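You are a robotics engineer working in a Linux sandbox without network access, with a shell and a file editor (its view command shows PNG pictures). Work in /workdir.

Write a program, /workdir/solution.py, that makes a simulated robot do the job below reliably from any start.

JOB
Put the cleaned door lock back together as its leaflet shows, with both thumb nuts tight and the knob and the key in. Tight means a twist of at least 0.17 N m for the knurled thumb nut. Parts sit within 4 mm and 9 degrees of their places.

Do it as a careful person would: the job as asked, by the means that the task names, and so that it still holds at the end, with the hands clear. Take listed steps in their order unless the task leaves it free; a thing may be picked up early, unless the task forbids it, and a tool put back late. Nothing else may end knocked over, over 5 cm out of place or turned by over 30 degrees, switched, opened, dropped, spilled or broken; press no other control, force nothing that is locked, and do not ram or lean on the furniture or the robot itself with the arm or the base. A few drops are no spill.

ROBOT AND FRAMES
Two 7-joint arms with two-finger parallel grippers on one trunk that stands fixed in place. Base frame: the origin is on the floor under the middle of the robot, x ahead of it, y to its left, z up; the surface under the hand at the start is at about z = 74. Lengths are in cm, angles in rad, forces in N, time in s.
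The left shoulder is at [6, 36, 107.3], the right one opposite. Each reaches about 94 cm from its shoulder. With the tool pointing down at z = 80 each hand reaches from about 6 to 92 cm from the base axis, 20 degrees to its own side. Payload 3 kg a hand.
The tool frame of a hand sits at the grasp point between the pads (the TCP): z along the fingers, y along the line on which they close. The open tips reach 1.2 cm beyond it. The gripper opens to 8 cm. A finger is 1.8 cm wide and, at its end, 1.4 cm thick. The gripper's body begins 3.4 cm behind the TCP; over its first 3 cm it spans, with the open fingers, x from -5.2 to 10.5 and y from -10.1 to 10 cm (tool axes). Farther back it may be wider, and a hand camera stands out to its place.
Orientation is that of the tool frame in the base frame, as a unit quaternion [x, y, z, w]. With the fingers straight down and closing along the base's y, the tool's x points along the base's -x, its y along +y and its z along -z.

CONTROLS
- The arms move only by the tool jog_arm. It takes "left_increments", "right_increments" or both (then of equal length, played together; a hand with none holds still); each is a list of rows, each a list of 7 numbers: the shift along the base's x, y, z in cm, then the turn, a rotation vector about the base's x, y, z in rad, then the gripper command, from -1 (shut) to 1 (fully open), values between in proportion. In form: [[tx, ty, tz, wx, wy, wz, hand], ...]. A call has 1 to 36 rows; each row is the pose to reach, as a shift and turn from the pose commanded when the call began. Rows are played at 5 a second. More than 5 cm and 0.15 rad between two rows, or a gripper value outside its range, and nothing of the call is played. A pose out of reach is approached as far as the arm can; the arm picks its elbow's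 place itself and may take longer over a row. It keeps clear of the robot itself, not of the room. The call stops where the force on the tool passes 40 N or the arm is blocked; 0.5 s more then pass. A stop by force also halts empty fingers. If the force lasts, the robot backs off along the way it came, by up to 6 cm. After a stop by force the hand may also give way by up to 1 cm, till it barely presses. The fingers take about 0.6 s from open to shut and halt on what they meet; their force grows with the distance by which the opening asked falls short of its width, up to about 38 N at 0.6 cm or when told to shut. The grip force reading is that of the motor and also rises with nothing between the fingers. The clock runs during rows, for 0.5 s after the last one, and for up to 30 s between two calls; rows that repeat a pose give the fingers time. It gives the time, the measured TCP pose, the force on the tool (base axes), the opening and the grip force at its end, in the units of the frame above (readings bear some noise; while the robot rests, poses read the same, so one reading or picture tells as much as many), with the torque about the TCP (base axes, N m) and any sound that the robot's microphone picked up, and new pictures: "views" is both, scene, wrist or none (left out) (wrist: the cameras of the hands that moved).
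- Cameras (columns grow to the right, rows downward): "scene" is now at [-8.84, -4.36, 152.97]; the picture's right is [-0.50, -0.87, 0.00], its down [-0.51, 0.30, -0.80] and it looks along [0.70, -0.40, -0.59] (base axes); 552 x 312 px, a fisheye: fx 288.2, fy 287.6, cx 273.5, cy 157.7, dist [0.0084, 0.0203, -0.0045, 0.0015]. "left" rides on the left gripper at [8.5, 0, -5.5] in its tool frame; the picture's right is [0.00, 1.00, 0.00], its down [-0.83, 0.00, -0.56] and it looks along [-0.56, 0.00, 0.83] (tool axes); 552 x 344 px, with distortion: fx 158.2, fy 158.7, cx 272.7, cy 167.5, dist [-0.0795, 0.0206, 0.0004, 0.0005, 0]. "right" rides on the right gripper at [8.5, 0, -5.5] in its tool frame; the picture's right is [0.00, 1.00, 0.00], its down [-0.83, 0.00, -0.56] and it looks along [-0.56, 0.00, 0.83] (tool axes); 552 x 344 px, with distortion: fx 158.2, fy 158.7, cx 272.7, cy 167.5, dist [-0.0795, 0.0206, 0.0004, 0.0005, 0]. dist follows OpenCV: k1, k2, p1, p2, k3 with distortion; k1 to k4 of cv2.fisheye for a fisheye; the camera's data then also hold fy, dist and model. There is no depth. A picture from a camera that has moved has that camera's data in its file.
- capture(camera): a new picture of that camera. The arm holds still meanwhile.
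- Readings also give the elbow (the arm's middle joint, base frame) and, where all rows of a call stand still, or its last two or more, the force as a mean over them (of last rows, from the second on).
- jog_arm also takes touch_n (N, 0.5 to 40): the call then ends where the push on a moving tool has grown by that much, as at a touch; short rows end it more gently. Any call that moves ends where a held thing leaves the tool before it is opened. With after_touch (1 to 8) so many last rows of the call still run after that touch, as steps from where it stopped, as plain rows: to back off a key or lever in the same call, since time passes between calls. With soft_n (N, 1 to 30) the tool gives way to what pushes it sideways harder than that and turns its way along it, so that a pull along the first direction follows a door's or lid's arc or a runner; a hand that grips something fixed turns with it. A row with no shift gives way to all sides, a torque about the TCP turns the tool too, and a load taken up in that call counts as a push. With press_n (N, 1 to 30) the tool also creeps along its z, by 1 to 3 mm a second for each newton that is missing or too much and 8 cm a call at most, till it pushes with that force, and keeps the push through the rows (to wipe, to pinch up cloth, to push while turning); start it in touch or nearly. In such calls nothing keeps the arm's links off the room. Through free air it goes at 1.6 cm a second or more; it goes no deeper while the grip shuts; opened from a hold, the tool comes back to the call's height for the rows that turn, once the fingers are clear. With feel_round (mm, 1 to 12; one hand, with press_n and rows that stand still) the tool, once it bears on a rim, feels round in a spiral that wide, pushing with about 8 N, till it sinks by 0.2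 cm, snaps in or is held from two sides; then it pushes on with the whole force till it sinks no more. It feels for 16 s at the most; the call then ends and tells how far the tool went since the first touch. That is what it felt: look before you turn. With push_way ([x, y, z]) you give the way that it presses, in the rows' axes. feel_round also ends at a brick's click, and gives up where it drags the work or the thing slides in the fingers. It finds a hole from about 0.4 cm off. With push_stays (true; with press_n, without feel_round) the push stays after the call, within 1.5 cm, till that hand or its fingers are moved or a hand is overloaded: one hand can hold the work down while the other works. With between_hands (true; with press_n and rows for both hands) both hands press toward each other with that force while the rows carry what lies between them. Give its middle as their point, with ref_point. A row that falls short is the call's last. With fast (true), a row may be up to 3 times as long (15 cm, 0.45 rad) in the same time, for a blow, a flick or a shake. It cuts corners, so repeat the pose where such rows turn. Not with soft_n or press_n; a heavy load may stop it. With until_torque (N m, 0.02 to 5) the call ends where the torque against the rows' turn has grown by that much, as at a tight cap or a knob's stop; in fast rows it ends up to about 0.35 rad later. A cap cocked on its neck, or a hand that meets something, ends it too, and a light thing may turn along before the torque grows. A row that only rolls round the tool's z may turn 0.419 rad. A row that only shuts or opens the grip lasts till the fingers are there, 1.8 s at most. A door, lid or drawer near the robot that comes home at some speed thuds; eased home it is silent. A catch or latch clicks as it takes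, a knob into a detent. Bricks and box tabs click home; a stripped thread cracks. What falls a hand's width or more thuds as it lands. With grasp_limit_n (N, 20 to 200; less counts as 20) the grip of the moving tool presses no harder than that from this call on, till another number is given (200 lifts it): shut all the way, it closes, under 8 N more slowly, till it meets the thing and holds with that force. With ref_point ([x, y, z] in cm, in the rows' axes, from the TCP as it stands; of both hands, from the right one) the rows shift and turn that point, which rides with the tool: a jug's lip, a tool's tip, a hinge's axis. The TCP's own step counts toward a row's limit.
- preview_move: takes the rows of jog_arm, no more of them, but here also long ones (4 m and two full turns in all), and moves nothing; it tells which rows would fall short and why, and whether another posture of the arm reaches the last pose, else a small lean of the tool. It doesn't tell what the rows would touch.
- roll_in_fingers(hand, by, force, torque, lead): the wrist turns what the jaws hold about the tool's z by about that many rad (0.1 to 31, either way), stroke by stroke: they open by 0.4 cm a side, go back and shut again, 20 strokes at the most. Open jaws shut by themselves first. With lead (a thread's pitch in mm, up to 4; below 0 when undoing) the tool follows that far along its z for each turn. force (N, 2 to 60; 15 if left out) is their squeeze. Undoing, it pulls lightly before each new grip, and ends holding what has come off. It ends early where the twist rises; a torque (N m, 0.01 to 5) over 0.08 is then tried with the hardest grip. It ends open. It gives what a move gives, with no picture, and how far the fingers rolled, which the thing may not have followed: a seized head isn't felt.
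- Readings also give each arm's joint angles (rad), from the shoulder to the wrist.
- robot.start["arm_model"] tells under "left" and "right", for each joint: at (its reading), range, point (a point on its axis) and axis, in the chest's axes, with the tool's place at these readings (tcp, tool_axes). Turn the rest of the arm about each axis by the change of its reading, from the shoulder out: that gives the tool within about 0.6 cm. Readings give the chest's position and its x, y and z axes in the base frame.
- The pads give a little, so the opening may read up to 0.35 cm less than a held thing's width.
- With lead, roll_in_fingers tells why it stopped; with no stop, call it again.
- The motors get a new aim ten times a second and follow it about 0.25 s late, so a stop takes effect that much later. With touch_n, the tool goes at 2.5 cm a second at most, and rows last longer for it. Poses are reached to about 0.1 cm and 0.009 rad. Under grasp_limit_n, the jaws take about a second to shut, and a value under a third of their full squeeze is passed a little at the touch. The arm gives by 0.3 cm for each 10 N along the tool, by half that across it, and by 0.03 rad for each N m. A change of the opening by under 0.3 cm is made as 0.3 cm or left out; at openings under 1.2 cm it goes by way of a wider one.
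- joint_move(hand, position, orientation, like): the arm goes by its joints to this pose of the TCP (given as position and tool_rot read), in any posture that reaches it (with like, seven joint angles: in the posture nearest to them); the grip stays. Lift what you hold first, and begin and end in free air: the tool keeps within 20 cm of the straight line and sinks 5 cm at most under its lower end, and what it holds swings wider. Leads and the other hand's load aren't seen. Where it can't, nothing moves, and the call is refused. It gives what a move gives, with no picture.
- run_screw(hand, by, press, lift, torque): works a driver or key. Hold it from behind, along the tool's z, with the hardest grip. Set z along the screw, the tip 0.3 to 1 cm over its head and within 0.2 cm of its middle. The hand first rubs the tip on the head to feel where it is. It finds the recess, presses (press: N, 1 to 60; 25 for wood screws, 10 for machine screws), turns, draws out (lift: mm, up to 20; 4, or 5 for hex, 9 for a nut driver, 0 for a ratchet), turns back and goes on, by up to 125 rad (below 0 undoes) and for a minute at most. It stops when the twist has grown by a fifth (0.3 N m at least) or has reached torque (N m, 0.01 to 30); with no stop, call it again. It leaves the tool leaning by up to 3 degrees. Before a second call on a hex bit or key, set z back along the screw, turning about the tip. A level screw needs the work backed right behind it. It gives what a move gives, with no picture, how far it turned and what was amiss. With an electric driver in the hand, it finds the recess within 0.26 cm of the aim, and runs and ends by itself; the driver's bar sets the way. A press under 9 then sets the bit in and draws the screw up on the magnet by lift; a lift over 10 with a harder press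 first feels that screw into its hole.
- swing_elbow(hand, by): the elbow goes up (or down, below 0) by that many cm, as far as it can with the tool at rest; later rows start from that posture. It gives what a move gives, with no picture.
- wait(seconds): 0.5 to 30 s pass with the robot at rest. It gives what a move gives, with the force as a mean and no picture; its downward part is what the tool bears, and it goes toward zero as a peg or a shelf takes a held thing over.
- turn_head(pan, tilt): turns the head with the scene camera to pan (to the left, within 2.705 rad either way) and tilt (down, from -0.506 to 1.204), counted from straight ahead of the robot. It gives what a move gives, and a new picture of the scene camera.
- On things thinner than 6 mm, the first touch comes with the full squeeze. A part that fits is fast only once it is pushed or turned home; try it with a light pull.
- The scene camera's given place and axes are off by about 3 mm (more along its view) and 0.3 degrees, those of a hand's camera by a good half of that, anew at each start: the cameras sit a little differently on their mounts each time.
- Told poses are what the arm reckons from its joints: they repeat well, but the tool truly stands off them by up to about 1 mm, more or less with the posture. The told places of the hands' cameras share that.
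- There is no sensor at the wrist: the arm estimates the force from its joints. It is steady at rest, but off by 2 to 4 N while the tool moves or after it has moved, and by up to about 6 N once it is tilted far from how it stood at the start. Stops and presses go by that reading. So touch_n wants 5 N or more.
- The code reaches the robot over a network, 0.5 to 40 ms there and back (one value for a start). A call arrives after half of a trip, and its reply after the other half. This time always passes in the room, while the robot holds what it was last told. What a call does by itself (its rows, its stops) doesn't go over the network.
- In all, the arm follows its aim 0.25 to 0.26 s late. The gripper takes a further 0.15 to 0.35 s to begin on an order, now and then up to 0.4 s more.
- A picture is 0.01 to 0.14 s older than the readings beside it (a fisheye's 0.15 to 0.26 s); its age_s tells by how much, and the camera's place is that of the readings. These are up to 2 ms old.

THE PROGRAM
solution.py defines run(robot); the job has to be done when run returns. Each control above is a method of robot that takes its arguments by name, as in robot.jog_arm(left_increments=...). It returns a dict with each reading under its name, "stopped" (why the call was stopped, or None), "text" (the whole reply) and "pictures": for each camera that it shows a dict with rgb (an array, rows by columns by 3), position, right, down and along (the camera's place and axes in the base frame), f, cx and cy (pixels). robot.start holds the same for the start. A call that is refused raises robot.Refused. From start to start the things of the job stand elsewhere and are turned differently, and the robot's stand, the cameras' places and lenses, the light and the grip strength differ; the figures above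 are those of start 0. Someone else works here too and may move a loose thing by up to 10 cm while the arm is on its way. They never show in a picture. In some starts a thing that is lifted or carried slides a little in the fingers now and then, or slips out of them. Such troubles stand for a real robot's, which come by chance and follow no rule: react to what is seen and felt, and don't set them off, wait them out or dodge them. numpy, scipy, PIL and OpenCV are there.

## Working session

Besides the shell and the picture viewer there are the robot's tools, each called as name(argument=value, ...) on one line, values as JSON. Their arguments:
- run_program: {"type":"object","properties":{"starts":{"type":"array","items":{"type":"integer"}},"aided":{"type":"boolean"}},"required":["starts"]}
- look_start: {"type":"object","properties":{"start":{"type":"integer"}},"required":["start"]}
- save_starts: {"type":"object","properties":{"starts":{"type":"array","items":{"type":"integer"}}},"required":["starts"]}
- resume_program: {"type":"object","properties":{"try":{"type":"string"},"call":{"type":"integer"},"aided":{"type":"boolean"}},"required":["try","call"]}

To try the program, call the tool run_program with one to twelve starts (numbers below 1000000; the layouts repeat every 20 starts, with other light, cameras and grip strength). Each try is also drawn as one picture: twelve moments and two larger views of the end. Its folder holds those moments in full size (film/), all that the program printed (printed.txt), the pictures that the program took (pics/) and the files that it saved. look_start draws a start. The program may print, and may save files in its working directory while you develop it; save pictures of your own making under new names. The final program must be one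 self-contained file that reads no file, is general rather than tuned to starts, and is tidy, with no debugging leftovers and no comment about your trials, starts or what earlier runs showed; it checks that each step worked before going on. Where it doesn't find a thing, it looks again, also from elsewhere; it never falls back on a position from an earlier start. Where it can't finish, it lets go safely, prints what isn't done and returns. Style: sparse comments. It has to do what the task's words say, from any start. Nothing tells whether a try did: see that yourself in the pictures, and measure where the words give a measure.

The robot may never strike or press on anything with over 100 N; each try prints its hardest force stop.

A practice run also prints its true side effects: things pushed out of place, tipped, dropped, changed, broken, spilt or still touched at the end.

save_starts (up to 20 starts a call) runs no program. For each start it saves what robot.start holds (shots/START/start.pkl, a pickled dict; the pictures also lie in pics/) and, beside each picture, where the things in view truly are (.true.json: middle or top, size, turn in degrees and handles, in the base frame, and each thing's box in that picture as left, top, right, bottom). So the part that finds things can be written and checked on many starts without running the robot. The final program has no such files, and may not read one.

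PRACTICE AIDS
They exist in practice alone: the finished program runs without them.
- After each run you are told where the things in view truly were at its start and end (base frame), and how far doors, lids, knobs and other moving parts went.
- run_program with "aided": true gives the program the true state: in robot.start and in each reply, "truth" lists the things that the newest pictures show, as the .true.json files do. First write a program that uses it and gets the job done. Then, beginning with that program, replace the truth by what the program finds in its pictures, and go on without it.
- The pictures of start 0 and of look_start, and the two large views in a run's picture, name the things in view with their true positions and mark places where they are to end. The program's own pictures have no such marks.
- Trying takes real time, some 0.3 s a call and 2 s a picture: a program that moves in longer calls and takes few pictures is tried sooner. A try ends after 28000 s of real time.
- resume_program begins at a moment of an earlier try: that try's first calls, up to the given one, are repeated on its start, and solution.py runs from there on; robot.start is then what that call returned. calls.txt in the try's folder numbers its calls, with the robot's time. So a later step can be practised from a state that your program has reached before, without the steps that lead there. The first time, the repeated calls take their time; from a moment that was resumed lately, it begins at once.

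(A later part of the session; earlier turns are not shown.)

```bash
cd /workdir && cat src/g_worker.py src/h_fitter.py
```

```text
# The ways to where the hands wait, in the base frame. The left one's keeps its elbow off the wall.
PARKING = {"left": [(48, 33, 112), (33, 34, 120)], "right": [(40, -52, 105)]}


class Worker:
    """Moves one arm at a time about the scene, and looks with it, while the other waits aside."""

    def __init__(self, robot):
        self.scene, self.right, self.left = Scene(), Arm(robot, "right"), Arm(robot, "left")
        self.arm, self.held, self.in_hand, self.case_lost = self.right, None, None, False
        self.tallest = TALLEST
        self.rows = itertools.cycle([(-19, -6, 7), (-22, -2, 12), (-14, -2, 10)])

    def begin(self):
        for arm in (self.left, self.right):
            self.rise(arm)
        self.park(self.left)
        for spot in ((-5, 0, 31), (-5, -14, 31), (-5, 14, 31), (5, 0, 28), (-14, 0, 28)):
            self.arm.swing_to(camera_at(np.array(spot), 0, rad(15)))
            view = self.arm.look()
            fits = [fit(CASE, guess, [view], LEVEL, reaches=(5, 4, 3, 2, 1.5)) for guess in case_guesses(view, 45, 8)]
            lock, support = max(fits, key=SCORE, default=(HOME, 0))
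            if support > 0.28:
                self.right.origin = self.left.origin = self.right.origin @ lock
                return self.calibrate()
        raise Trouble("the lock case is not to be seen")

    def rise(self, arm):
        arm.move(shifted(arm.aim, Z * max(0, 20 - arm.aim[2, 3])), step=4.5)

    def park(self, arm):
        self.rise(arm)
        for spot in PARKING[arm.side]:
            arm.swing_to(inv(arm.origin) @ frame(spot, tool_axes(0)))

    def use(self, arm):
        if arm is not self.arm:
            self.park(self.arm)
            self.arm = arm
            for spot in PARKING[arm.side][-2::-1]:
                arm.swing_to(inv(arm.origin) @ frame(spot, tool_axes(0)))
            arm.swing_to(camera_at(np.array([0, -6, 28]), rad(90)))
        if not arm.calibrated:
            self.calibrate()

    def calibrate(self):
        """Finds the camera's seat and the lock's place from views all round, and its height by a touch on the rim."""
        arm, lock, views = self.arm, self.scene.lock, []
        for bearing, yaw in ((-50, -45), (10, 20), (50, 90), (130, 90), (180, 180), (240, 225)):
            pose = lock @ camera_at(Z * 14.3 - turn(Z * rad(bearing)) @ X * 6.5, rad(yaw))
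            if arm.posture(pose) is not None and self.scene.heights().room(pose, 8, 0.8) > 0:
                self.travel(pose, 8)
                views.append(arm.look())
        if arm is self.right:
            calibrate(arm, views, lock, [])
            above = frame((0, CASE.low[1] + 0.2, RIM + 2.2), tool_axes(rad(90)))
            self.travel(above, 0)
            arm.move(shifted(above, -2 * Z), step=0.1, touch_n=5)
            arm.origin = shifted(arm.origin, Z * (arm.pose[2, 3] - RIM - TIPS - 0.03))
            self.left.origin = arm.origin
        if calibrate(arm, views, lock, self.scene.things()[1:]) < 0.3:
            raise Trouble("the case doesn't look as it should")
        arm.calibrated = True

    def room(self, heights, tool):
        gap = heights.room(tool, self.arm.opening, 0.5)
        if self.held is None:
            return min(gap, tool[2, 3] - self.tallest - 0.3)
        points = apply(tool @ self.in_hand, self.held.shape.skin)
        return min(gap, heights.gap(points, 0.6) - 0.08 * self.held.shape.radius, points[:, 2].min() - 1.5)

    def travel(self, goal, opening=None):
        """Goes up, across and down, clear of everything; an empty hand takes the new opening once it is up."""
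        arm, heights, step = self.arm, self.scene.heights(self.held), 4.5 if self.held is None else 2.5
        if self.held is None:
            arm.straighten(self.tallest)
        way = arm.way_to(goal, 0.8 * step)
        cruise = max(pose[2, 3] + 1.2 - self.room(heights, pose) for pose in way)
        way = [shifted(pose, Z * max(0, cruise - pose[2, 3])) for pose in way]
        stop = arm.move(way[0], step, rest=0) if way[0][2, 3] > arm.aim[2, 3] + 0.5 else None
        arm.opening = arm.opening if opening is None else opening
        way = [arm.aim] + way[1:] + [way[-1]]
        stop = stop or arm.follow([pose for a, b in zip(way, way[1:]) for pose in arm.line_to(b, step, a)])
        if not stop and way[-1][2, 3] > goal[2, 3] + 0.01:
            stop = arm.move(goal, 0.5, touch_n=8) if goal[2, 3] < self.tallest else arm.move(goal, step)
        if stop:
            raise Trouble(f"the {arm.side} arm was stopped on its way: {stop}")

    def viewpoint(self, centre, whole, taken):
        """A pose from which to see the centre and, if may be, the whole round it, not at the bearings taken; and its bearing."""
        def pose_at(bearing, yaw, radius):
            height = max(self.tallest + 7.3, 2 * whole[:, 2].max())
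            return camera_at(np.r_[centre[:2], height] - turn(Z * bearing) @ X * radius, yaw)

        def cost(option):
            bearing, yaw, radius = option
            crowding = sum(max(0, rad(80) - wrapped(bearing - other)) for other in taken)
            cut_off = max(0, ((centre - whole) @ turn(Z * yaw)[:, 0]).max() - radius * np.cos(bearing - yaw) - 2.8)
            effort = wrapped(yaw - facing) + 1.5 * self.arm.strain(pose_at(*option))
            return 4 * crowding + 0.6 * cut_off + effort - 0.1 * wrapped(bearing - yaw) + 0.4 * abs(radius - 8.5)

        heights, facing = self.scene.heights(), np.arctan2(*-self.arm.aim[1::-1, 0])
        options = [(yaw + aside, yaw, radius) for yaw in rad(np.arange(0, 360, 30))
                   for aside in rad([-80, -55, -30, 0, 30, 55, 80]) for radius in (8.5, 5, 12)]
        for option in sorted(options, key=cost):
            pose = pose_at(*option)
            if heights.room(pose, 8, 0.6) > 0 and self.arm.posture(pose) is not None:
                return pose, option[0]
        raise Trouble("there is nowhere to look from")

    def look_round(self, centre, whole, taken):
        views = []
        for _ in range(3):
            pose, bearing = self.viewpoint(centre, whole, taken)
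            self.travel(pose, 8)
            views.append(self.arm.look())
            taken.append(bearing)
        return views

    def survey(self, sought=None):
        """Looks the whole table over, each time from other spots, and finds the case and the loose parts anew."""
        self.use(self.right)
        scene, views = self.scene, []
        for y, way in zip(next(self.rows), (1, -1, 1)):
            if y > 0:
                scene.map_surroundings(views)
            for x in (-22 * way, 0, 22 * way):
                for back, yaw in itertools.product((0, 4, 8), (90, 120, 60, 150, 30)):
                    pose = camera_at(np.array([x - np.sign(x) * back, y, 22]), rad(yaw), rad(10))
                    if scene.heights().room(pose, 8, 0.8) > 0.5 and self.arm.posture(pose) is not None:
                        self.travel(pose, 8)
                        views.append(self.arm.look())
                        break
        scene.map_surroundings(views)
        central = sorted(views, key=lambda view: np.linalg.norm(view.eye - scene.lock[:3, 3]))[:3]
        self.case_lost = False
        scene.follow_lock(central)
        missing = [part for part in scene.loose if (scene.gone(part, views) if part.sure else part is sought or not part.astray)]
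        scene.survey(views, missing, sought)

    def find(self, part):
        """Makes sure from near by how a loose part lies, and that nothing round it has been moved."""
        scene, self.tallest = self.scene, TALLEST + RIM * (part.tall and part.astray)
        self.use(self.right)
        if part.pose is None:
            self.survey(part)
        for attempt in range(6):
            spot, whole, taken = part.centre, apply(part.pose, part.shape.corners), []
            views = self.look_round(spot, whole, taken)
            pose, merit = scene.inspect(part, views, part.astray)
            if merit < part.least + 0.05 and (part.astray or merit > 0.35):
                views += self.look_round(spot, whole, taken)
                pose, merit = max((scene.inspect(part, views, astray) for astray in (False, True)), key=SCORE)
            if merit < part.least - 0.08 * part.astray:
                part.not_at = part.not_at[-2:] + [spot]
                self.survey(part)
                if attempt == (1 if part.astray else 3):
                    part.pose, part.astray = scene.lock @ frame(Z * RIM if part.tall else Z * RIM / 2 - part.shape.centre), True
                continue
            part.pose, part.merit = pose, merit
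            part.sure = np.linalg.norm((part.centre - spot)[:2]) < 3
            if attempt == 0 and any(other.merit > other.least and scene.gone(other, views) for other in scene.loose):
                self.survey(part)
            if part.sure:
                part.not_at, self.tallest = [], TALLEST
                return
        raise Trouble(f"the {part.name} is not to be found")


# Doubts about a held part, in the tool's axes.
IN_FINGERS = np.array([0.03, 0.01, 0.003, 0.002, 0.004, 0.002])
ROUND_IN_FINGERS = {COVER: np.array([0.03, 0.01, 0.003, 0.004, 0.004, 0.015]),
                    KEY: np.array([0.03, 0.01, 0.003, 0.01, 0.004, 0.02]),
                    KNOB_STEM: np.array([0.02, 0.02, 0.03, 0.015, 0.01, 0.03])}
EDGEWISE = np.array([0.05, 0.01, 0.05, 0.03, 0.05, 0.04])
SLIDING = np.array([0.03, 0.01, 0.2, 0.003, 0.1, 0.003])
ALONG_TABLE = np.array([0.1, 0.1, 1e-5, 1e-5, 1e-5, 0.01])
PADS = 0.35 * Z

# Where to try a part that doesn't go in: how far ahead and aside of the hand's camera, and how many degrees turned.
TRIES = [(0, 0, 0), (0.1, 0, 0), (-0.1, 0, 0), (0, 0.09, 0), (0, -0.09, 0), (0.2, 0, 0), (-0.2, 0, 0)]
BOLT_TRIES = [(0, aside, 0) for aside in (0, 0.06, -0.06, 0.12, -0.12)] + [(0.15, 0.03, 0), (-0.15, -0.03, 0), (0, 0.18, 0), (0, -0.18, 0)]
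FELT_TRIES = [(0, 0, 0), (0, 0, 0), (0, 0, 1.2), (0, 0, -1.2)]
KNOB_TURNS = [(0, 0, by) for by in (0, 12, -12, -24, 24, 36, -36, -46, 46, 0)]
KEY_TAPS = [(0, 0, by) for by in (4, -4, -8, 8, 12, -12, 0)] + sorted(
    ((0.13 * ahead, 0.12 * aside, 0) for ahead in range(-3, 4) for aside in range(-2, 3) if 0 < abs(ahead) + abs(aside) < 4),
    key=lambda tap: np.hypot(tap[0], 1.6 * tap[1]))
FELT_IN = (COVER, KEY, KNOB)

# The studs' lead in mm, the turn in rad that takes a nut down, and one that shows that it hasn't caught.
LEAD, THREAD, SPINNING = 1.0, 35, 60


def plumb(tool):
    """The tool's axes, in its own frame, pitched so that z points down."""
    return turn(Y * np.arctan2(-tool[2, 0], -tool[2, 2]))


class Fitter(Worker):
    """Picks the parts up and puts them in. gripped is the held part's pose in the tool frame, in_hand the same as last seen."""

    def __init__(self, robot):
        super().__init__(robot)
        self.planner = Planner(self.scene, self.right, self.left)
        self.gripped = self.lifted = None

    @property
    def edgewise(self):
        """Whether the key is held across its bow, about which it can swing."""
        return self.held.shape is KEY and abs(self.gripped[1, 0]) > 0.7

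    def grip(self, move):
        self.use(move.arm)
        arm, part, grip = move.arm, move.part, move.grip
        self.travel(move.pose @ grip.tool @ frame(-2.2 * Z), move.opening)
        play = ALONG_TABLE / (10 if part.shape is SPRING else 1)
        pose, support = fit(part.shape, move.pose, [arm.look()], play, others=self.scene.blockers(part))
        part.sure = False
        if support < 0.12 or part.apart(pose, move.pose) > 0.5:
            raise Trouble(f"the {part.name} isn't where it was")
        tool = pose @ grip.tool
        arm.settle(tool @ frame(-2.2 * Z), 0.08)
        bias = np.clip((arm.aim - arm.pose)[:3, 3], -0.15, 0.15) * [1, 1, 0]
        way = [shifted(tool @ frame(-back * Z), bias) for back in (1.8, 1.5, 1.2, 0.95, 0.75, 0.55, 0.4, 0.25, 0.12, 0)]
        arm.follow(way, touch_n=7)
        if np.abs((inv(tool) @ arm.pose)[:3, 3]).max() > 0.35:
            raise Trouble(f"the fingers didn't get down to the {part.name}")
        arm.set_opening(0)
        if not -0.45 < arm.width - grip.width < 0.3 or arm.width < 0.2:
            raise Trouble(f"the grip on the {part.name} failed")
        self.gripped = self.in_hand = frame((inv(arm.pose) @ tool)[:3, 3] * [1, 0, 1]) @ inv(grip.holding)

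    def step(self, tool, step, force=7):
        """Goes straight to a pose or to a touch on the way, with the part still in the fingers; tells whether it touched."""
        stop = self.arm.move(tool, step, touch_n=force)
        if self.arm.width < 0.2 or "left the tool" in (stop or ""):
            raise Trouble(f"the {self.held.name} slipped out")
        return bool(stop)

    def lift(self, part):
        self.held, part.rolled = part, 0.0
        sunk = -self.scene.heights(part).gap(apply(part.pose, part.shape.skin), 0.3)
        if self.step(shifted(self.arm.aim, Z * max(1.6, sunk + 0.3)), 0.3, 15):
            raise Trouble(f"the {part.name} is caught")
        self.lifted = self.arm.aim
        self.check_hold()

    def erect(self):
        hanging, way = self.planner.raising(self.in_hand, self.scene.heights(self.held))
        if way is None:
            raise Trouble("there is no room to raise the key")
        self.travel(way[0])
        stop = self.arm.follow(way)
        self.gripped = self.in_hand = hanging
        if stop or self.step(shifted(way[-1], 3 * Z), 1, 15):
            raise Trouble("the key can't be raised")
        self.lifted = self.arm.aim
        self.check_hold()

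    def in_fingers(self, view, shape, guess, play=None, reaches=(3, 2, 1.5, 1.5)):
        """Fits the held part, or a piece of it, in a view; returns its pose in the tool frame and the support for that."""
        tool = view.tool
        if play is None:
            play = EDGEWISE if self.edgewise else ROUND_IN_FINGERS.get(shape, IN_FINGERS)
        whole = [] if shape is self.held.shape else [(self.held.shape, tool @ guess)]
        pose, support = fit(shape, tool @ guess, [view], play, tool[:3, :3] @ plumb(tool), whole, reaches, apply(inv(guess), PADS))
        return inv(tool) @ pose, support

    def turned(self, degrees):
        return twisted(self.gripped, np.r_[0, 0, 0, rad(degrees)], PADS)

    def check_hold(self, over_lock=False):
        """Finds the held part in a new picture, which it returns.

        Thin parts are hard to make out against the dark lock, and the spring's coils would pass for a slide.
        """
        part, shape, view = self.held, self.held.shape, self.arm.look()
        if (shape is KNOB or self.edgewise) and not over_lock:
            self.square_up(view)
        guesses = [self.turned(Z * yaw) for yaw in ((0, 2, -2, 4, -4) if shape is COVER else (0,))]
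        if shape in BOLTS:
            guesses += [shifted(self.gripped, along * X) for along in (-0.24, -0.12, 0.12)]
        self.in_hand, support = max((self.in_fingers(view, shape, guess) for guess in guesses), key=SCORE)
< truncated lines 286-288 >
...es = [shifted(self.gripped, down * plumb(view.tool)[:, 2]) for down in (0, 0.5)]
        slides += [self.turned(Y * pitch) for pitch in (10, -10, 22, -22)]
        fits = [self.in_fingers(view, shape, slide, SLIDING, (6, 4, 3, 2, 1.5, 1.5)) for slide in slides]
        pinched = apply(inv(self.gripped), PADS)
        slid, better = max([found for found in fits if apply(found[0], pinched)[2] > PADS[2] - 0.15], key=SCORE, default=(None, 0))
        margin = 0.22 if part.tall and over_lock else 0.12
        if better > max(support, 0.23) + margin and part.apart(slid, self.gripped) > 0.35:
            pivot = np.linalg.norm(twist_between(self.gripped, slid)[3:])
            self.gripped = self.in_hand = slid
            if pivot > rad(16) or shape is NUT:
                raise Trouble(f"the {part.name} has slid in the fingers")
        elif max(support, better) < 0.18:
            raise Trouble(f"the {part.name} is not in the fingers as it was taken")
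        return view

    def square_up(self, view):
        """Finds the lean and heading of a part that is held by a round head, which may turn in the fingers."""
        stem, headings, least, lead = (KEY, [0], 0.3, 0) if self.edgewise else (KNOB_STEM, (0, 22, -22, 45), 0.5, 0.14)
        guesses = [self.turned((roll, pitch, 0)) @ frame(axes=turn(Z * rad(heading)))
                   for roll in (0, 3, -3, 6, -6, 9, -9) for pitch in (0, 6, -6, 12, -12) for heading in headings]
        fits = [self.in_fingers(view, stem, guess, reaches=(2.5, 1.5, 1.5)) for guess in guesses]
        pose, support = max(fits, key=lambda found: found[1] - 0.1 * self.held.apart(found[0], self.gripped))
        if support >= max(least, fits[0][1] + lead):
            self.gripped = pose

    def check_case(self, view):
        """Follows the case in a view past the held part."""
        scene, part = self.scene, self.held
        others = scene.things(part)[1:] + [(part.shape, view.tool @ self.in_hand)]
        lock, support = fit(CASE, scene.lock, [view], ALONG_TABLE / 5, others=others, reaches=(2.5, 1.5, 1.5))
        if support < 0.3 and part.shape is not COVER:
            lock, support = fit(CASE, scene.lock, [view], LEVEL, others=others, reaches=(8, 5, 3, 2, 1.5))
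        if support > 0.25:
            scene.move_lock(lock)
        elif part.shape is not COVER:
            self.case_lost = True
            raise Trouble("the case isn't where it was")

    def target(self, part):
        """A part's place, suited to how its neighbours lie."""
        scene = self.scene
        place, follower = scene.place(part), scene.named("follower")
        if part.shape is KNOB:
            return place @ frame(axes=turn(Z * twist_between(place, follower.nearest(follower.pose, place))[5] / 2))
        return place

    def insert(self, part, in_lock):
        """Sets the held part in at its place in the lock or in its holder."""
        arm, shape = self.arm, part.shape
        depth = 0.35 + (part.entry - part.place[2, 3] if in_lock else HOLDERS.high[2] - part.stand[2, 3])
        seat, leeway = {NUT: (0.37, 0.85), SPRING: (-0.12, 0.42)}.get(shape, (-0.12, 0.9 if part.tall else 0.35))

        def tool_at(height, ahead=0, aside=0, yaw=0, along=0):
            place = self.target(part) if in_lock else part.stand
            tool = place @ frame((along, 0, height), turn(Z * rad(yaw))) @ inv(self.in_hand)
            return shifted(tool, unit(np.cross(tool[:3, 1], -Z)) * ahead + tool[:3, 1] * aside)

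        def aim():
            view = self.check_hold(over_lock=True)
            if in_lock:
                self.check_case(view)

        tries = FELT_TRIES if shape in FELT_IN else BOLT_TRIES if shape in BOLTS else TRIES
        short = -0.45 * (shape is SPRING)
        for attempt, offset in enumerate(tries):
            if attempt and part.tall:
                self.travel(self.lifted)
                self.check_hold()
            if not attempt or part.tall:
                self.travel(tool_at(max(depth + 0.7, 3.2), along=short))
                aim()
                self.step(tool_at(depth, along=short), 0.3)
            aim()
            arm.settle(tool_at(depth, *offset, along=short))
            above = arm.aim
            if shape is SPRING:
                # With one end brought against the case's wall, the other is clear of the latch.
                arm.follow([shifted(above, self.scene.lock[:3, 0] * (along - short)) for along in (-0.2, 0, 0.15, 0.28, 0.28, 0.15, 0.07)])
            if self.lower(part, tool_at(seat)[2, 3], leeway - seat):
                return
            if shape is SPRING:
                self.step(shifted(arm.aim, 2.5 * Z), 0.4, 20)
                break
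            self.step(shifted(arm.aim, Z * (above - arm.aim)[2, 3]), 0.4, 20)
        raise Trouble(f"the {part.name} doesn't go in")

    def lower(self, part, floor, leeway):
        """Lowers the tool toward a height, feeling for the way past edges; tells whether it came within leeway of it."""
        arm = self.arm
        for _ in range(4):
            self.step(shifted(arm.aim, Z * (floor - arm.aim[2, 3])), 0.09, 9)
            if arm.pose[2, 3] < floor + leeway:
                if part.shape is COVER:
                    self.rock(floor - 0.2)
                return True
            if self.edgewise:
                sank = self.work_in(KEY_TAPS)
            else:
                sank = part.shape is KNOB and self.work_in(KNOB_TURNS) or part.shape in FELT_IN and self.feel_in()
            if not sank:
                break
        return False

    def feel_in(self):
        """Rubs the held part round on what it bears on; tells whether it sank."""
        arm, level = self.arm, self.arm.pose[2, 3]
        arm.follow([arm.aim] * 2, press_n=8, feel_round=6, push_way=[0, 0, -1])
        arm.commanded = arm.told
        return arm.pose[2, 3] < level - 0.15

    def work_in(self, tries):
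        """If the held part's tip stands on the rim of its hole, turns it or taps round till it sinks; tells whether it did."""
        arm, heights = self.arm, self.scene.heights(self.held)
        start, tip = arm.aim, (arm.pose @ self.in_hand)[:3, 3]
        if not 1.3 < tip[2] < 2.9 or np.linalg.norm((tip - self.scene.place(self.held)[:3, 3])[:2]) > 1:
            return False
        for ahead, aside, by in tries:
            tool = twisted(start, np.r_[start[:3, :2] @ (-ahead, aside) - 0.3 * Z, Z * rad(by)], tip)
            if heights.room(tool, arm.width, 0.1) > 0:
                if ahead or aside:
                    arm.follow([shifted(pose, 0.7 * Z) for pose in (arm.aim, arm.aim, tool, tool)])
                arm.move(tool, 0.25)
                if arm.pose[2, 3] < start[2, 3] - 0.15:
                    return True
        return False

    def rock(self, floor):
        """Presses the cover down and turns it a little each way, so that no corner stays on the rim."""
        arm = self.arm
        phases = np.linspace(0, 3 * np.pi, 25)[1:]
        twists = np.c_[0.12 * np.sin(2 * phases), 0.12 * np.sin(3 * phases), (floor - arm.aim[2, 3]) * ramp(phases, -1, np.pi),
                       np.outer(rad(1.5) * np.sin(phases), Z)]
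        arm.follow([twisted(arm.aim, twist, self.scene.lock[:3, 3]) for twist in twists])

    def set_down(self, goal):
        tool = goal @ inv(self.in_hand)
        self.travel(shifted(tool, 1.2 * Z))
        self.step(tool, 0.1, 6)

    def let_go(self, part, slack):
        arm = self.arm
        part.pose, self.held = arm.pose @ self.in_hand, None
        arm.set_opening(max(1.5, arm.width + 0.1 + 2 * slack))
        arm.move(arm.aim @ frame(-2.5 * Z), step=0.5, rest=0)

    def tighten(self, nut):
        """Runs the nut between the fingers down its stud till it resists for good, and turns it tight; tells whether it is."""
        self.held, resisted = None, False
        for _ in range(10):
            stop, rolled = self.arm.roll(by=30, torque=0.25 if nut.rolled < 0.85 * THREAD else 0.15, lead=LEAD)
            nut.rolled += rolled
            if stop and "torque" not in stop or nut.rolled > SPINNING and rolled > 11:
                return False
            if stop and resisted and rolled < 0.4 or nut.rolled > 1.3 * THREAD and rolled < 11:
                return self.bear_down(nut)
            resisted = bool(stop)
        return False

    def bear_down(self, nut, stroke=1.3):
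        """Turns the nut on with the fingertips pressed on its top, which twists it harder than the jaws can.

        Tells whether it did so with the nut down on the cover.
        """
        arm = self.arm
        arm.move(shifted(arm.aim, 2.2 * Z), 0.5)
        under = frame(np.r_[arm.pose[:2, 3], nut.place[2, 3]])
        under, _ = fit(NUT, under, [arm.look()], ALONG_TABLE, others=self.scene.blockers(nut))
        back = turn(Z * min(0, arm.limits[6, 1] - 0.2 - stroke - arm.joints[6]))
        top = frame(apply(under, Z * (NUT.high[2] + TIPS)), aligning(arm.aim[:3, 2], -Z) @ arm.aim[:3, :3] @ back)
        arm.set_opening(1.3)
        arm.settle(shifted(top, 0.8 * Z))
        done = not arm.move(shifted(arm.aim, -1.9 * Z), 0.25) and arm.pose[2, 3] < top[2, 3] + 0.2 and arm.force[2] > 14
        done = done and not arm.move(arm.aim @ frame(axes=turn(Z * stroke)))
        arm.move(shifted(arm.aim, Z * (top[2, 3] + 0.8 - arm.aim[2, 3])), 0.5, rest=0)
        self.in_hand = inv(arm.pose) @ under
        return done

    def verify(self, part):
        """Looks whether the part sits in its place, and how the others do; in doubt, it looks again from other sides."""
        scene, views, taken, amiss = self.scene, [], [], [part]
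        shut = part.shape is COVER or scene.named("cover").fitted
        others = [other for other in scene.parts if other.fitted and other is not part and (other.tall or not shut)]
        for _ in range(2):
            views += self.look_round(apply(scene.place(amiss[0]), amiss[0].shape.centre), apply(scene.lock, CASE.corners), taken)
            self.case_lost = not scene.follow_lock(views)
            if not self.case_lost:
                amiss = [one for one in (*others, part) if not scene.check_seat(one, views) and (one.tall or one is part)]
            if not amiss:
                break
        for one in amiss:
            one.fitted = one.fitted and one is part
        return part not in amiss

    def draw_latch(self, look):
        """Slides the latch out to its place if it lies so far in that the spring has no room behind it."""
        scene, arm, latch = self.scene, self.right, self.scene.named("latch")
        if look:
            self.verify(latch)
        move = (inv(scene.place(latch)) @ latch.pose)[0, 3] > 0.17 and self.planner.fetching(latch, [], True)
        if move and move.goal is None:
            latch.pose = scene.place(latch)
            self.grip(move)
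            arm.settle(shifted(arm.aim, (latch.pose - arm.pose @ self.in_hand)[:3, 3] * [1, 1, 0]))
            self.let_go(latch, 0.22)
            self.verify(latch)

    def carry_out(self, move):
        part = move.part
        on_stud = 0 < part.rolled < SPINNING and np.abs((move.pose - self.scene.place(part))[:3, 3] / [0.4, 0.4, 0.9]).max() < 1
        self.grip(move)
        part.astray = move.goal is None
        if not on_stud:
            self.lift(part)
        if move.goal is None:
            if part.shape is KEY and self.edgewise:
                self.erect()
            if not on_stud:
                self.insert(part, True)
            fast = part.shape is not NUT or self.tighten(part)
            self.let_go(part, 0.22 + 0.6 * (part.entry > 2.3))
            part.fitted = self.verify(part) and fast
        elif move.goal is part.stand:
            self.insert(part, False)
            self.let_go(part, 0.8)
        else:
            self.set_down(move.goal)
            self.let_go(part, 0.5)

    def put_back(self, part):
        part.pose = self.arm.pose @ self.in_hand
        if part.tall and part.pose[2, 2] > 0.5:
            try:
                self.insert(part, False)
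                return self.let_go(part, 0.8)
            except Trouble as trouble:
                print(trouble)
        if self.arm.width > 0.2:
            self.set_down(self.planner.putting_down(part, self.in_hand, self.arm))
            self.let_go(part, 0.6)

    def recover(self):
        """Lays down what the hand still holds, and gets the hand clear."""
        arm, part = self.arm, self.held
        for _ in range(2):
            if self.held is not None:
                arm.set_opening(0)
            if self.held is not None and arm.width > 0.2:
                try:
                    self.put_back(part)
                except Trouble as trouble:
                    print(trouble)
        if self.held is not None:
            pose = arm.pose @ self.in_hand
            if arm.width > 0.2:
                arm.move(shifted(arm.aim, -Z * (pose[2, 3] + 2)), 0.3, touch_n=6)
            part.pose, part.astray, self.held = shifted(pose, Z * (RIM * part.tall - pose[2, 3])), True, None
        if arm.aim[2, 3] < TALLEST or arm.opening == 0:
            arm.set_opening(max(arm.opening, arm.width + 0.6 * (arm.width > 0.2)))
            arm.move(arm.aim @ frame(-2.5 * Z), step=0.5)

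    def advance(self, part):
        """Does the next thing that brings a part nearer to its place."""
        if not self.right.calibrated:
            self.begin()
        if self.case_lost:
            self.survey()
        for other in self.scene.loose:
            if not other.sure and (other.astray or other is part):
                self.find(other)
        if part.astray and part.shape is not NUT and self.scene.sits(part, part.pose):
            part.fitted = True
            return
        if part.shape is SPRING:
            self.draw_latch(look=part.astray)
        move = self.planner.next_move(part)
        if not move.part.sure:
            return self.find(move.part)
        try:
            self.carry_out(move)
        except Trouble:
            self.planner.distrust(move)
            raise

    def install(self, part):
        for _ in range(14):
            try:
                self.advance(part)
            except (Trouble, ValueError) as trouble:
                print(trouble)
                part.sure = False
                self.recover()
            if part.fitted:
                return
        raise Trouble(f"giving up on the {part.name}")

    def withdraw(self):
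        for _ in range(2):
            try:
                return self.park(self.arm)
            except Trouble as trouble:
                print(trouble)


def run(robot):
    fitter = Fitter(robot)
    scene = fitter.scene
    try:
        for _ in range(len(scene.parts) + 2):
            if scene.loose:
                fitter.install(scene.loose[0])
    except Trouble as trouble:
        print(trouble)
    fitter.withdraw()
    print(f"Not done: {', '.join(part.name for part in scene.loose)}." if scene.loose else "The lock is together.")
```

```bash
cd /workdir && cat src/f_scene.py src/e_parts.py
```

```text
class Heights:
    """How high things stand over each spot of the table."""

    CELL, LOW, SIZE = 0.1, np.array([-52, -36]), (1040, 760)

    def __init__(self, values=None):
        self.values = np.full(self.SIZE, TABLE, np.float32) if values is None else values
        self.widened = {}

    @classmethod
    def cells(cls, points):
        cells = np.rint((points[..., :2] - cls.LOW) / cls.CELL).astype(int)
        return tuple(np.clip(cells[..., i], 0, cls.SIZE[i] - 1) for i in (0, 1))

    def adding(self, things):
        values = self.values.copy()
        for shape, pose in things:
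            points = apply(pose, shape.shell)
            np.maximum.at(values, self.cells(points), np.float32(points[:, 2]))
        return Heights(values)

    def at(self, points, margin=0.0):
        if margin not in self.widened:
            disk = cv2.getStructuringElement(cv2.MORPH_ELLIPSE, (2 * round(abs(margin) / self.CELL) + 1,) * 2)
            self.widened[margin] = (cv2.dilate if margin > 0 else cv2.erode)(self.values, disk)
        return self.widened[margin][self.cells(points)]

    def gap(self, points, margin=0.0):
        return (points[:, 2] - self.at(points, margin)).min()

    def gaps(self, piece, tools, openings, margin):
        points = hand_points()[piece]
        spread, wide, clear = (0, 0.25 + 2 * margin, 0.15 + margin) if piece == "body" else (0.5, margin, 0.05)
        local = points + spread * np.reshape(openings, (-1, 1, 1)) * np.sign(points) * Y
        placed = local @ tools[:, :3, :3].transpose(0, 2, 1) + tools[:, None, :3, 3]
        return (placed[..., 2] - self.at(placed, wide)).min(1) - clear

    def room(self, tool, opening, margin, fingers=True):
        """How far the hand could come down before it is too near to something."""
        return min(self.gaps(piece, tool[None], opening, margin)[0] for piece in (hand_points() if fingers else ["body"]))

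    def fits(self, tools, openings, margin):
        """At which of many poses the hand has room."""
        free = np.ones(len(tools), bool)
        for piece in hand_points():
            free[free] = self.gaps(piece, tools[free], openings[free], margin) > 0
        return free


class Scene:
    """What lies where, in the board's frame. lock is the pose of the case, which stands loose."""

    def __init__(self):
        self.parts, self.lock = lock_parts(), HOME
        self.bare = Heights()
        corners = Heights.cells(np.array([BOARD.low, BOARD.high]))
        self.bare.values[tuple(slice(low, high + 1) for low, high in corners)] = 0
        self.mark_surroundings(np.zeros(Heights.SIZE, bool))

    @property
    def loose(self):
        return [part for part in self.parts if not part.fitted]

    def named(self, name):
        return next(part for part in self.parts if part.name == name)

    def place(self, part):
        return self.lock @ part.place

    def things(self, *but):
        return [(CASE, self.lock)] + [(p.shape, p.pose) for p in self.parts if p.pose is not None and p not in but]

    def blockers(self, *but):
        return self.things(*but) + [(HOLDERS, HOME), (BOARD, HOME)]

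    def heights(self, *but, hopeful=False):
        return (self.low_sided if hopeful else self.fixed).adding(self.things(*but))

    def move_lock(self, lock):
        for part in self.parts:
            if part.fitted:
                part.pose = lock @ inv(self.lock) @ part.pose
        self.lock = lock

    def mark_surroundings(self, around):
        """Things behind the board count as leaning back like the leaflet; those beside it as high or, in hope, as low."""
        x, y = np.meshgrid(*[low + Heights.CELL * np.arange(size) for low, size in zip(Heights.LOW, Heights.SIZE)],
                           indexing="ij")
        behind = around & (y > BOARD.high[1]) & (np.abs(x) < BOARD.high[0] + 3)
        depth = np.cumsum(ndimage.maximum_filter1d(behind, 31, axis=0), axis=1) * Heights.CELL
        self.around, self.by_leaflet = around, ndimage.distance_transform_edt(depth == 0) * Heights.CELL < 1.6
        ground = np.where(depth > 0, TABLE + 2.1 * depth, self.bare.values)
        self.fixed, self.low_sided = (Heights(np.float32(np.where(around & ~behind, np.maximum(ground, beside), ground)))
                                      .adding([(HOLDERS, HOME)]) for beside in (7.5, 2.0))

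    def map_surroundings(self, views, cell=0.4):
        """Marks where large things cover the table beside and behind the board."""
        high = Heights.LOW + Heights.CELL * np.array(Heights.SIZE)
        hull = Hull(views, "table", np.r_[Heights.LOW, TABLE], np.r_[high, TABLE + 0.1], cell)
        x, y = hull.grid[:, :, 0, 0], hull.grid[:, :, 0, 1]
        covered = (hull.values[..., 0] < 0.03) & (y > BOARD.low[1] - 1)
        covered &= (np.abs(x) > BOARD.high[0] + 0.8) | (y > BOARD.high[1] + 0.8)
        covered = ndimage.binary_closing(np.pad(covered, 12, "edge"), np.ones((4, 4)))
        covered = ndimage.binary_opening(covered, np.ones((12, 12)))[12:-12, 12:-12]
        self.mark_surroundings(cv2.resize(np.uint8(covered), Heights.SIZE[::-1], interpolation=cv2.INTER_NEAREST) > 0)

    def hull(self, part, views, low, high, cell, astray=False):
        """Where the part's material shows, known things aside. A part astray may lie in or on other things."""
        top = 4.0 + 3.4 * part.tall + 2.0 * astray
        hull = Hull(views, part.material, np.r_[low, TABLE], np.r_[high, top], cell, None if astray else part.shape)
        hull.values[self.by_leaflet[Heights.cells(hull.grid)]] = 0
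        if astray:
            known = Heights().adding(self.things(part, *[p for p in self.parts if p.material != part.material])[1:])
            hull.values[hull.grid[..., 2] < known.at(hull.grid, 0.2)] = 0
        else:
            hull.values[Heights().adding(self.things(part)).at(hull.grid, 0.5) > TABLE + 0.01] = 0
        return hull

    def locate(self, part, views, hull, allowed, blockers, guesses=(), wide=False, astray=False):
        """The pose that explains the views best, and how well. A wide search spends only a few guesses on any one spot."""
        shape, rng, effort = part.shape, np.random.default_rng(0), 3 if astray else 1
        solid = self.bare.adding([(HOLDERS, HOME), *self.things(*[p for p in self.parts if p.tall or not p.fitted])])

        def refined(pose, play=FREE):
            centre = apply(pose, shape.centre)
            seeing = [view for view in views if sample(view.unblocked, view.project(centre[None]))[0] > 0.5]
            seeing = sorted(seeing, key=lambda view: np.linalg.norm(view.eye - centre))[:6 if astray else 4]
            near = [(other, at) for other, at in blockers
                    if np.linalg.norm(apply(at, other.centre) - centre) < other.radius + shape.radius + 6]
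            pose, support = fit(shape, pose, seeing, play, others=near, reaches=(5, 3.5, 2.5, 1.5, 1.5))
            pose, centre = part.righted(pose), apply(pose, shape.centre)
            skin, on_cover = apply(pose, shape.skin), part.tall and pose[2, 2] > 0.995 and abs(pose[2, 3] - RIM) < 0.3
            likely = part.on_stand(pose) or astray and (on_cover or self.sits(part, pose))
            sunk = max(0, -self.bare.gap(skin) - 0.15) + 3 * np.mean(skin[:, 2] < solid.at(skin, -0.3) - 0.4) * (not likely)
            colour = hull.match(shape, pose[None, :3, :3], centre[None])[0]
            top = apply(pose, shape.centre + shape.probes[0][np.argsort(shape.probes[1] @ pose[2, :3])[-50:]])
            shown = np.any([view.sees(top, near) for view in seeing], 0).mean()
            barred = self.by_leaflet[Heights.cells(centre)] or not allowed(centre)
            hidden = max(0, (0.5 if likely else 0.85) - shown)
            return pose, support + 0.5 * colour + 0.15 * likely - sunk - 1.2 * hidden - barred

        guesses = [pose for pose in (*guesses, part.stand, self.place(part) if astray else None)
                   if pose is not None and allowed(apply(pose, shape.centre))]
        lifts = (0, 0.4, 1, 2.3) if astray else (0, 0, 1)
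        found = hull.search(shape, self.bare.at, allowed, 800 if wide else 300 * effort, lifts, 0.3 + 0.3 * astray)
        for pose in found:
            if len(guesses) == (11 if wide else 9 * effort):
                break
            crowd = sum(np.linalg.norm(apply(pose - other, shape.centre)) < 5 for other in guesses)
            if not (wide and crowd > 3) and all(part.apart(pose, other) > 0.6 for other in guesses):
                guesses.append(pose)
        best = max(map(refined, guesses), key=SCORE)
        if part.tall and not part.on_stand(best[0]):
            swivelled = [other for pose in (best[0], found[0]) for other in hull.swivel(shape, pose, Z * (shape.high[2] - 1.2))]
            best = max([best, *map(refined, swivelled)], key=SCORE)
        for _ in range(6 * effort):
            twist = rng.normal(size=6) * np.repeat([0.25, min(0.3, 0.4 / shape.radius)], 3)
            best = max(best, refined(twisted(best[0], twist, apply(best[0], shape.centre))), key=SCORE)
        for flip in (spins(axis, 2, shape.centre)[1] for axis in (X, Y)):
            best = max(best, refined(best[0] @ flip), key=SCORE)
        up = best[0][:3, 2] * np.sign(best[0][2, 2])
        if angle(up, Z) < rad(14):
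            level = refined(twisted(best[0], np.r_[0, 0, 0, rotvec(aligning(up, Z))], apply(best[0], shape.centre)), UPRIGHT)
            ground = part.stand[2, 3] if part.on_stand(level[0]) else self.bare.at(apply(level[0], shape.skin)).max()
            afloat = apply(level[0], shape.corners)[:, 2].min() - ground
            if abs(afloat) < 0.25:
                level = refined(shifted(level[0], -afloat * Z), LEVEL)[0], level[1]
            best = level if level[1] > best[1] - (0.2 if shape in (KNOB, NUT) else 0.05) else best
        return best

    def survey(self, views, parts, sought=None):
        """Finds the parts anew in views of the whole board: large ones first, and of the small ones that sought."""
        for part in parts:
            part.pose, part.sure = None, False
        for part in sorted(parts, key=lambda p: (p.stand is None, -max(p.shape.radius, 2), p is not sought, -p.least)):
            def allowed(points):
                free = ~self.around[Heights.cells(points)] & (self.bare.at(points, 9.0) > TABLE / 2)
                for spot in part.not_at:
                    free &= np.linalg.norm(points[..., :2] - spot[:2], axis=-1) > 1.5
                return free

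            hull = self.hull(part, views, BOARD.low[:2] - 11, BOARD.high[:2] + 11, 0.3)
            part.pose, part.merit = self.locate(part, views, hull, allowed, self.blockers(part), wide=True)

    def inspect(self, part, views, astray=False):
        """The pose of a part near where it is thought to be, and how well that explains the views."""
        spot, reach = part.centre[:2], 7 if astray else 3

        def allowed(points):
            return np.linalg.norm(points[..., :2] - spot, axis=-1) < reach

        span = part.shape.radius + reach
        evidence = views, self.hull(part, views, spot - span, spot + span, 0.2, astray), allowed, self.blockers(part)
        pose, merit = self.locate(part, *evidence, [part.pose], astray=astray)
        if part.shape is SPRING and not astray and self.locate(self.named("first nut"), *evidence)[1] > merit:
            return pose, 0.0
        # In the keyhole the key's bit doesn't show, but it can lie only one way.
        seen = apply(inv(self.place(part)) @ pose, [(0, 0, 0), (1, 0, 0)])
        if part.shape is KEY and np.linalg.norm(seen[0]) < 1 and seen[1, 0] < seen[0, 0]:
            pose = pose @ spins(Z, 2)[1]
        return pose, merit

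    def gone(self, part, views):
        """Whether the views should show the part where it is thought to be, and don't."""
        points = part.shape.probes[0] + part.shape.centre
        points, shares = apply(part.pose, points[part.shape.paints(points)]), []
        for view in views:
            seen = view.sees(points, self.blockers())
            if seen.sum() >= 15 and np.linalg.norm(view.eye - part.centre) < 28:
                shares.append(sample(view.colours[part.material], view.project(points[seen])).mean())
        return bool(shares) and max(shares) < 0.12

    def follow_lock(self, views):
        """Finds the case again, where it was or elsewhere; tells whether it did."""
        def refined(guess, reaches=(5, 3, 2, 1.5)):
            others = [(p.shape, guess @ inv(self.lock) @ p.pose if p.fitted else p.pose) for p in self.parts if p.pose is not None]
            return fit(CASE, guess, views, LEVEL, others=others, reaches=reaches)

        def borne_out(lock):
            things = [(CASE, lock)] + [(part.shape, lock @ part.place) for part in self.parts if part.fitted]
            return sum(fit(*thing, views, LEVEL / 30, others=[other for other in things if other is not thing])[1] for thing in things)

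        best = refined(self.lock)
        if best[1] < 0.45:
            guesses = [guess for view in views for guess in case_guesses(view, 20, 4) if guess[:3, 0] @ self.lock[:3, 0] > 0]
            best = max([best] + [refined(guess, (9, 7, 5, 3, 2, 1.5)) for guess in guesses], key=SCORE)
        for _ in range(3):
            support = best[1]
            best = max([best] + [refined(best[0] @ frame(0.35 * way)) for way in (X, -X, Y, -Y)], key=SCORE)
            if best[1] < support + 0.01:
                break
        if best[1] > 0.25:
            far = np.abs(apply(best[0], CASE.corners) - apply(self.lock, CASE.corners)).max() > 2
            self.move_lock(max((best[0] @ spin for spin in spins(Z, 2)), key=borne_out) if far else best[0])
        return best[1] > 0.25

    def check_seat(self, part, views):
        """Finds how a part lies at its place; tells whether it sits there as it should."""
        place, others = self.place(part), self.blockers(part)
        starts = [place @ frame(along * X) for along in ((0, 0.35, -0.35) if part.shape in BOLTS else (0,))]
        level = max((fit(part.shape, start, views, LEVEL, others=others) for start in starts), key=SCORE)
        free = max((fit(part.shape, guess, views, others=others) for guess in (part.pose, level[0])), key=SCORE)
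        pose, support = level if level[1] > min(0.45, free[1] - 0.05) else free
        if support > (0.4 if part.fitted else 0.25):
            part.pose = pose
        return support > 0.2 and self.sits(part, pose)

    def sits(self, part, pose):
        """Whether a pose is near enough to the part's place. The knob's heading doesn't show once it is in."""
        place, shape = self.place(part), part.shape
        off = apply(pose, shape.centre) - apply(place, shape.centre)
        turned = np.linalg.norm(twist_between(place, part.nearest(pose, place))[3:5 if shape is KNOB else 6])
        height, limit = (0.13, rad(2.5)) if shape is COVER else (0.3, rad(10 if shape.radius < 2.3 else 7))
        return np.hypot(*off[:2]) < 0.27 + 0.08 * part.tall and abs(off[2]) < height and turned < limit


def spins(axis, count, about=(0, 0, 0)):
    return [twisted(HOME, np.r_[0, 0, 0, axis * 2 * np.pi * i / count], np.array(about)) for i in range(count)]


def grips_at(points, closings, approaches, widths, depths, costs, aside=0.0, askew=np.eye(3)):
    """Ways to hold a part: the tool's pose in the part's frame as it comes and as it holds, the width and a cost.

    depths tell how far the points lie beyond the TCP; askew is a turn of the tool that shutting the jaws takes out.
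    """
    grips = np.recarray(len(closings), [("tool", float, (4, 4)), ("holding", float, (4, 4)), ("width", float), ("cost", float)])
    axes = np.stack([np.cross(closings, approaches), closings, approaches], -1)
    offsets = np.outer(aside, X) - np.outer(depths, Z)
    for poses, turned in ((grips.holding, axes), (grips.tool, axes @ askew)):
        poses[:] = HOME
        poses[:, :3, :3], poses[:, :3, 3] = turned, points + (turned @ offsets[..., None])[..., 0]
    grips.width, grips.cost = widths, costs
    return grips


def from_above(point, closing, width, depth, pitches=(0,), turns=2, cost=0.0):
    closings = np.repeat([spin[:3, :3] @ closing for spin in spins(Z, turns)], len(pitches), 0)
    pitches = np.tile(rad(pitches), turns)
    approaches = Rotation.from_rotvec(closings * pitches[:, None]).apply(-Z)
    return grips_at(point, closings, approaches, width, depth, cost + 4 * np.abs(pitches))


def pinches(points, closings, width, cost=0.0):
    return [(np.array(point, float), closing, width, cost) for point in points for closing in closings]


def around(axis, start):
    return [turn(axis * rad(by)) @ start for by in range(0, 180, 10)]


class Part:
    """A loose part. place is where it belongs and entry the height of its underside when it starts to go in.

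    grips are fit for putting it in, and holds are lines through it at whose ends it may be pinched to move it about.
    alike are the turns that leave it the same, stand is a pose that the board offers it, and least is the merit
    that a sighting of it must have.
    """

    def __init__(self, name, shape, material, place, entry, grips, holds=(), alike=(HOME,), stand=None, least=0.68):
        self.name, self.shape, self.material, self.place, self.entry = name, shape, material, frame(place), entry
        self.grips, self.holds, self.alike = np.hstack(grips).view(np.recarray), holds, alike
        self.stand = None if stand is None else frame(stand)
        self.tall, self.least = bool(shape.high[2] > 3), least
        self.pose, self.merit, self.not_at, self.rolled = None, 0.0, [], 0.0
        self.sure = self.astray = self.fitted = False

    def carrying(self, rng, count=40000):
        """Many grips from above on the part as it lies, some shallow, off the middle or askew."""
        points, closings, widths, costs = (np.array(column) for column in zip(*self.holds))
        up = self.pose[2, :3]
        odds = np.maximum(0.8 - np.abs(closings @ up), 1e-6) ** 2
        chosen = rng.choice(len(odds), count, p=odds / odds.sum())
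        closings = closings[chosen] * rng.choice([-1, 1], (count, 1))
        pitches = rng.uniform(-1, 1, (count, 1)) * rng.choice([0.2, 0.95], (count, 1))
        approaches = Rotation.from_rotvec(closings * pitches).apply(unit(closings * (closings @ up)[:, None] - up + 1e-9))
        depths = rng.uniform(0.3, 1.05, count)
        aside, roll, yaw = (rng.uniform(-1, 1, (count, 3)) * (rng.random((count, 3)) < 0.5) * [0.6, 0.4, 0.25]).T
        costs = (costs[chosen] + 2 * np.maximum(0, depths - 0.6) + 6 * np.maximum(0, depths - 0.9)
                 + 2 * np.abs(aside) + 4 * np.abs(roll) + 5 * np.abs(yaw))
        askew = Rotation.from_rotvec(np.outer(roll, X) + np.outer(yaw, Z)).as_matrix()
        return grips_at(points[chosen], closings, approaches, widths[chosen], depths, costs, aside, askew)

    def allows(self, grip, opening):
        """Whether the hand keeps clear of the part, both open and, but for the pads, shut."""
        for tool, width in ((grip.tool, opening - 0.25), (grip.holding, grip.width + 0.24)):
            points, boxes = apply(inv(tool), self.shape.skin)[:, None], hand_boxes(width)
            if np.any(np.all((points > boxes[:, 0]) & (points < boxes[:, 1]), 2)):
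                return False
        return True

    @property
    def centre(self):
        return apply(self.pose, self.shape.centre)

    def on_stand(self, pose):
        return (self.stand is not None and np.linalg.norm((pose - self.stand)[:3, 3]) < 0.6
                and self.nearest(pose, self.stand)[:3, :3].trace() > 2.9)

    def righted(self, pose):
        return max((pose @ turned for turned in self.alike), key=lambda other: round(other[2, 2], 3))

    def nearest(self, pose, to):
        """Of the poses that look like this one, that which is least turned from another."""
        return max((pose @ turned for turned in self.alike), key=lambda other: np.sum(other[:3, :3] * to[:3, :3]))

    def apart(self, a, b):
        probes = self.shape.probes[0][:16] + self.shape.centre
        return np.linalg.norm(apply(self.nearest(a, b), probes) - apply(b, probes), axis=1).max()


def lock_parts():
    """The parts, in the leaflet's order."""
    # At the higher slants the knob's ball hides its spindle from the hand's camera.
    slants = (0, 12, -12, 24, -24, 36, -36, 48, -48, 60, -60)
    lever = dict(grips=[from_above(point, closing, width, depth, cost=cost + extra)
                        for point, closing, width, cost in (((-1.2, 0, 0.17), Y, 2.56, 0), ((0, 0, 0.17), X, 5.76, 1))
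                        for depth, extra in ((0.95, 0), (1.1, 0.7))],
                 holds=pinches([(-2, 0, 0.22), (-1.2, 0, 0.22), (-0.2, 0, 0.22), (-1.2, 0, 0.13)], [Y], 2.56)
                 + pinches([(0, 0, 0.22), (0, 0, 0.13)], [X], 5.76, 0.5),
                 alike=spins(X, 2, LEVER.centre))
    # The cover hangs level only if the jaws shut about along the line from its boss to its middle.
    balanced = [(np.array([*HUB, 0.9]), turn(Z * rad(45 + by)) @ X, 2.78, abs(by) / 10)
                for by in (0, 10, -10, 20, -20)]
    nut = dict(grips=[from_above((0, 0, 0.87), Y, 2.38, 0.6, turns=24)], alike=spins(Z, 24),
               holds=pinches([(0, 0, 0.75), (0, 0, 1.0)], around(Z, X), 2.38)
               + pinches([(0, 0, 0.65), *[(*(0.5 * way[:2] * s), 0.65) for way in (X, Y) for s in (1, -1)]], [Z], 1.3, 1))
    return [
        # The dead bolt's head is aimed best into its notch with the camera outside the case.
        Part("dead bolt", DEAD_BOLT, "blue", (-3.67, -1.57, SEAT), RIM,
             [from_above((-4.95, 0, 0.85), closing, 2.56, 0.6, turns=1, cost=cost) for closing, cost in ((Y, 0), (-Y, 2))],
             pinches([(x, 0, z) for x in (-4.8, -3.8, -2.8) for z in (0.5, 1.1)], [Y], 2.56)
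             + pinches([(-1, 0, 0.2), (0.3, 0, 0.2)], [Y], 2.2, 1)
             + pinches([(-3.85, y, 1.15) for y in (-0.7, 0, 0.7)], [X], 3.3, 1)
             + pinches([(-3.4, y, 0.77) for y in (-0.7, 0, 0.7)], [Z], 1.55, 1)),
        Part("brass lever", LEVER, "brass", (-1.28, -1.6, 0.8), 1.75, stand=(*BRASS_REST, 1), **lever),
        Part("copper lever", LEVER, "copper", (-1.28, -1.6, 1.17), 1.75, stand=(*COPPER_REST, 1), **lever),
        Part("latch", LATCH, "brass", (-2.54, 2.4, SEAT), RIM, [from_above((0.1, 0, 0.7), Y, 0.8, 0.85)],
             pinches([(x, 0, z) for x in (-2, -0.7, 0.5) for z in (0.35, 0.7)], [Y], 0.8)
             + pinches([(-4.2, 0, 0.5), (-4.2, 0, 1.1)], [Y], 1.76, 1.5) + pinches([(2.3, 0, 0.45)], [Y], 4.04, 1)
             + pinches([(4.07, y, z) for y in (-1.6, 1.6) for z in (0.3, 0.55)], [X], 4.61, 1)
             + pinches([(-0.8, 0, 0.53)], [Z], 1.07, 1)),
        Part("follower", FOLLOWER, "brass", (*HUB, SEAT), 1.25, [from_above((0, 0, 1.32), Y, 1.64, 0.93, turns=24)],
             pinches([(0, 0, 0.25), (0, 0, 0.8), (0, 0, 1.32)], around(Z, X), 1.64)
             + 4 * pinches([(0, 0, 0.7)], [Y], 2.7, 0.5)
             + 2 * pinches([(x, y, 0.79) for x in (-0.35, 0.35) for y in (-0.35, 0.35)], [Z], 1.58, 0.5), spins(Z, 2)),
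        Part("spring", SPRING, "steel", (5.5, 2.4, SEAT), 1.25, [from_above((-0.3, 0, 0.6), Y, 1.16, 0.9)],
             pinches([(x, 0, 0.6) for x in (-0.8, 0, 0.8)], around(X, Y), 1.16) + 5 * pinches([(0, 0, 0.6)], [X], 3.0, 1.5),
             [a @ b for a in spins(X, 72, SPRING.centre) for b in spins(Z, 2)], least=0.5),
        Part("cover", COVER, "black", (0, 0, 2.08), STUD_TOP,
             [from_above(point, closing, width, 0.66, cost=cost) for point, closing, width, cost in balanced], balanced, stand=(*COVER_REST, 1)),
        Part("first nut", NUT, "steel", (*STUDS[0], 2.36), STUD_TOP, **nut),
        Part("second nut", NUT, "steel", (*STUDS[1], 2.36), STUD_TOP, **nut),
        Part("key", KEY, "steel", (*KEYHOLE, SEAT), 2.35,
             [from_above(BOW, Y, 0.44, 0.35, slants[:3])],
             3 * pinches([BOW], [X], 2.4) + 3 * pinches([BOW], [Y], 0.44) + pinches([BOW], around(Y, X)[2:5] + around(Y, X)[-4:-1], 2.4, 1)
             + pinches([(0, 0, 3.4), (0, 0, 2.3)], around(Z, X)[::3], 0.56, 1) + pinches([(0, 0, 3.4)], [Z], 6.8, 2),
             stand=(*KEY_HOLDER, 0)),
        Part("knob", KNOB, "brass", (*HUB, 0.85), 3.4, [from_above((0, 0, 4.95), Y, 4.4, 0.34, [slant], 24, cost=2.5 * (slant > 12)) for slant in slants],
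             pinches([(0, 0, 4.95)], around(Z, X), 4.4), spins(Z, 4), (*KNOB_HOLDER, 0.3), least=0.6)]
```

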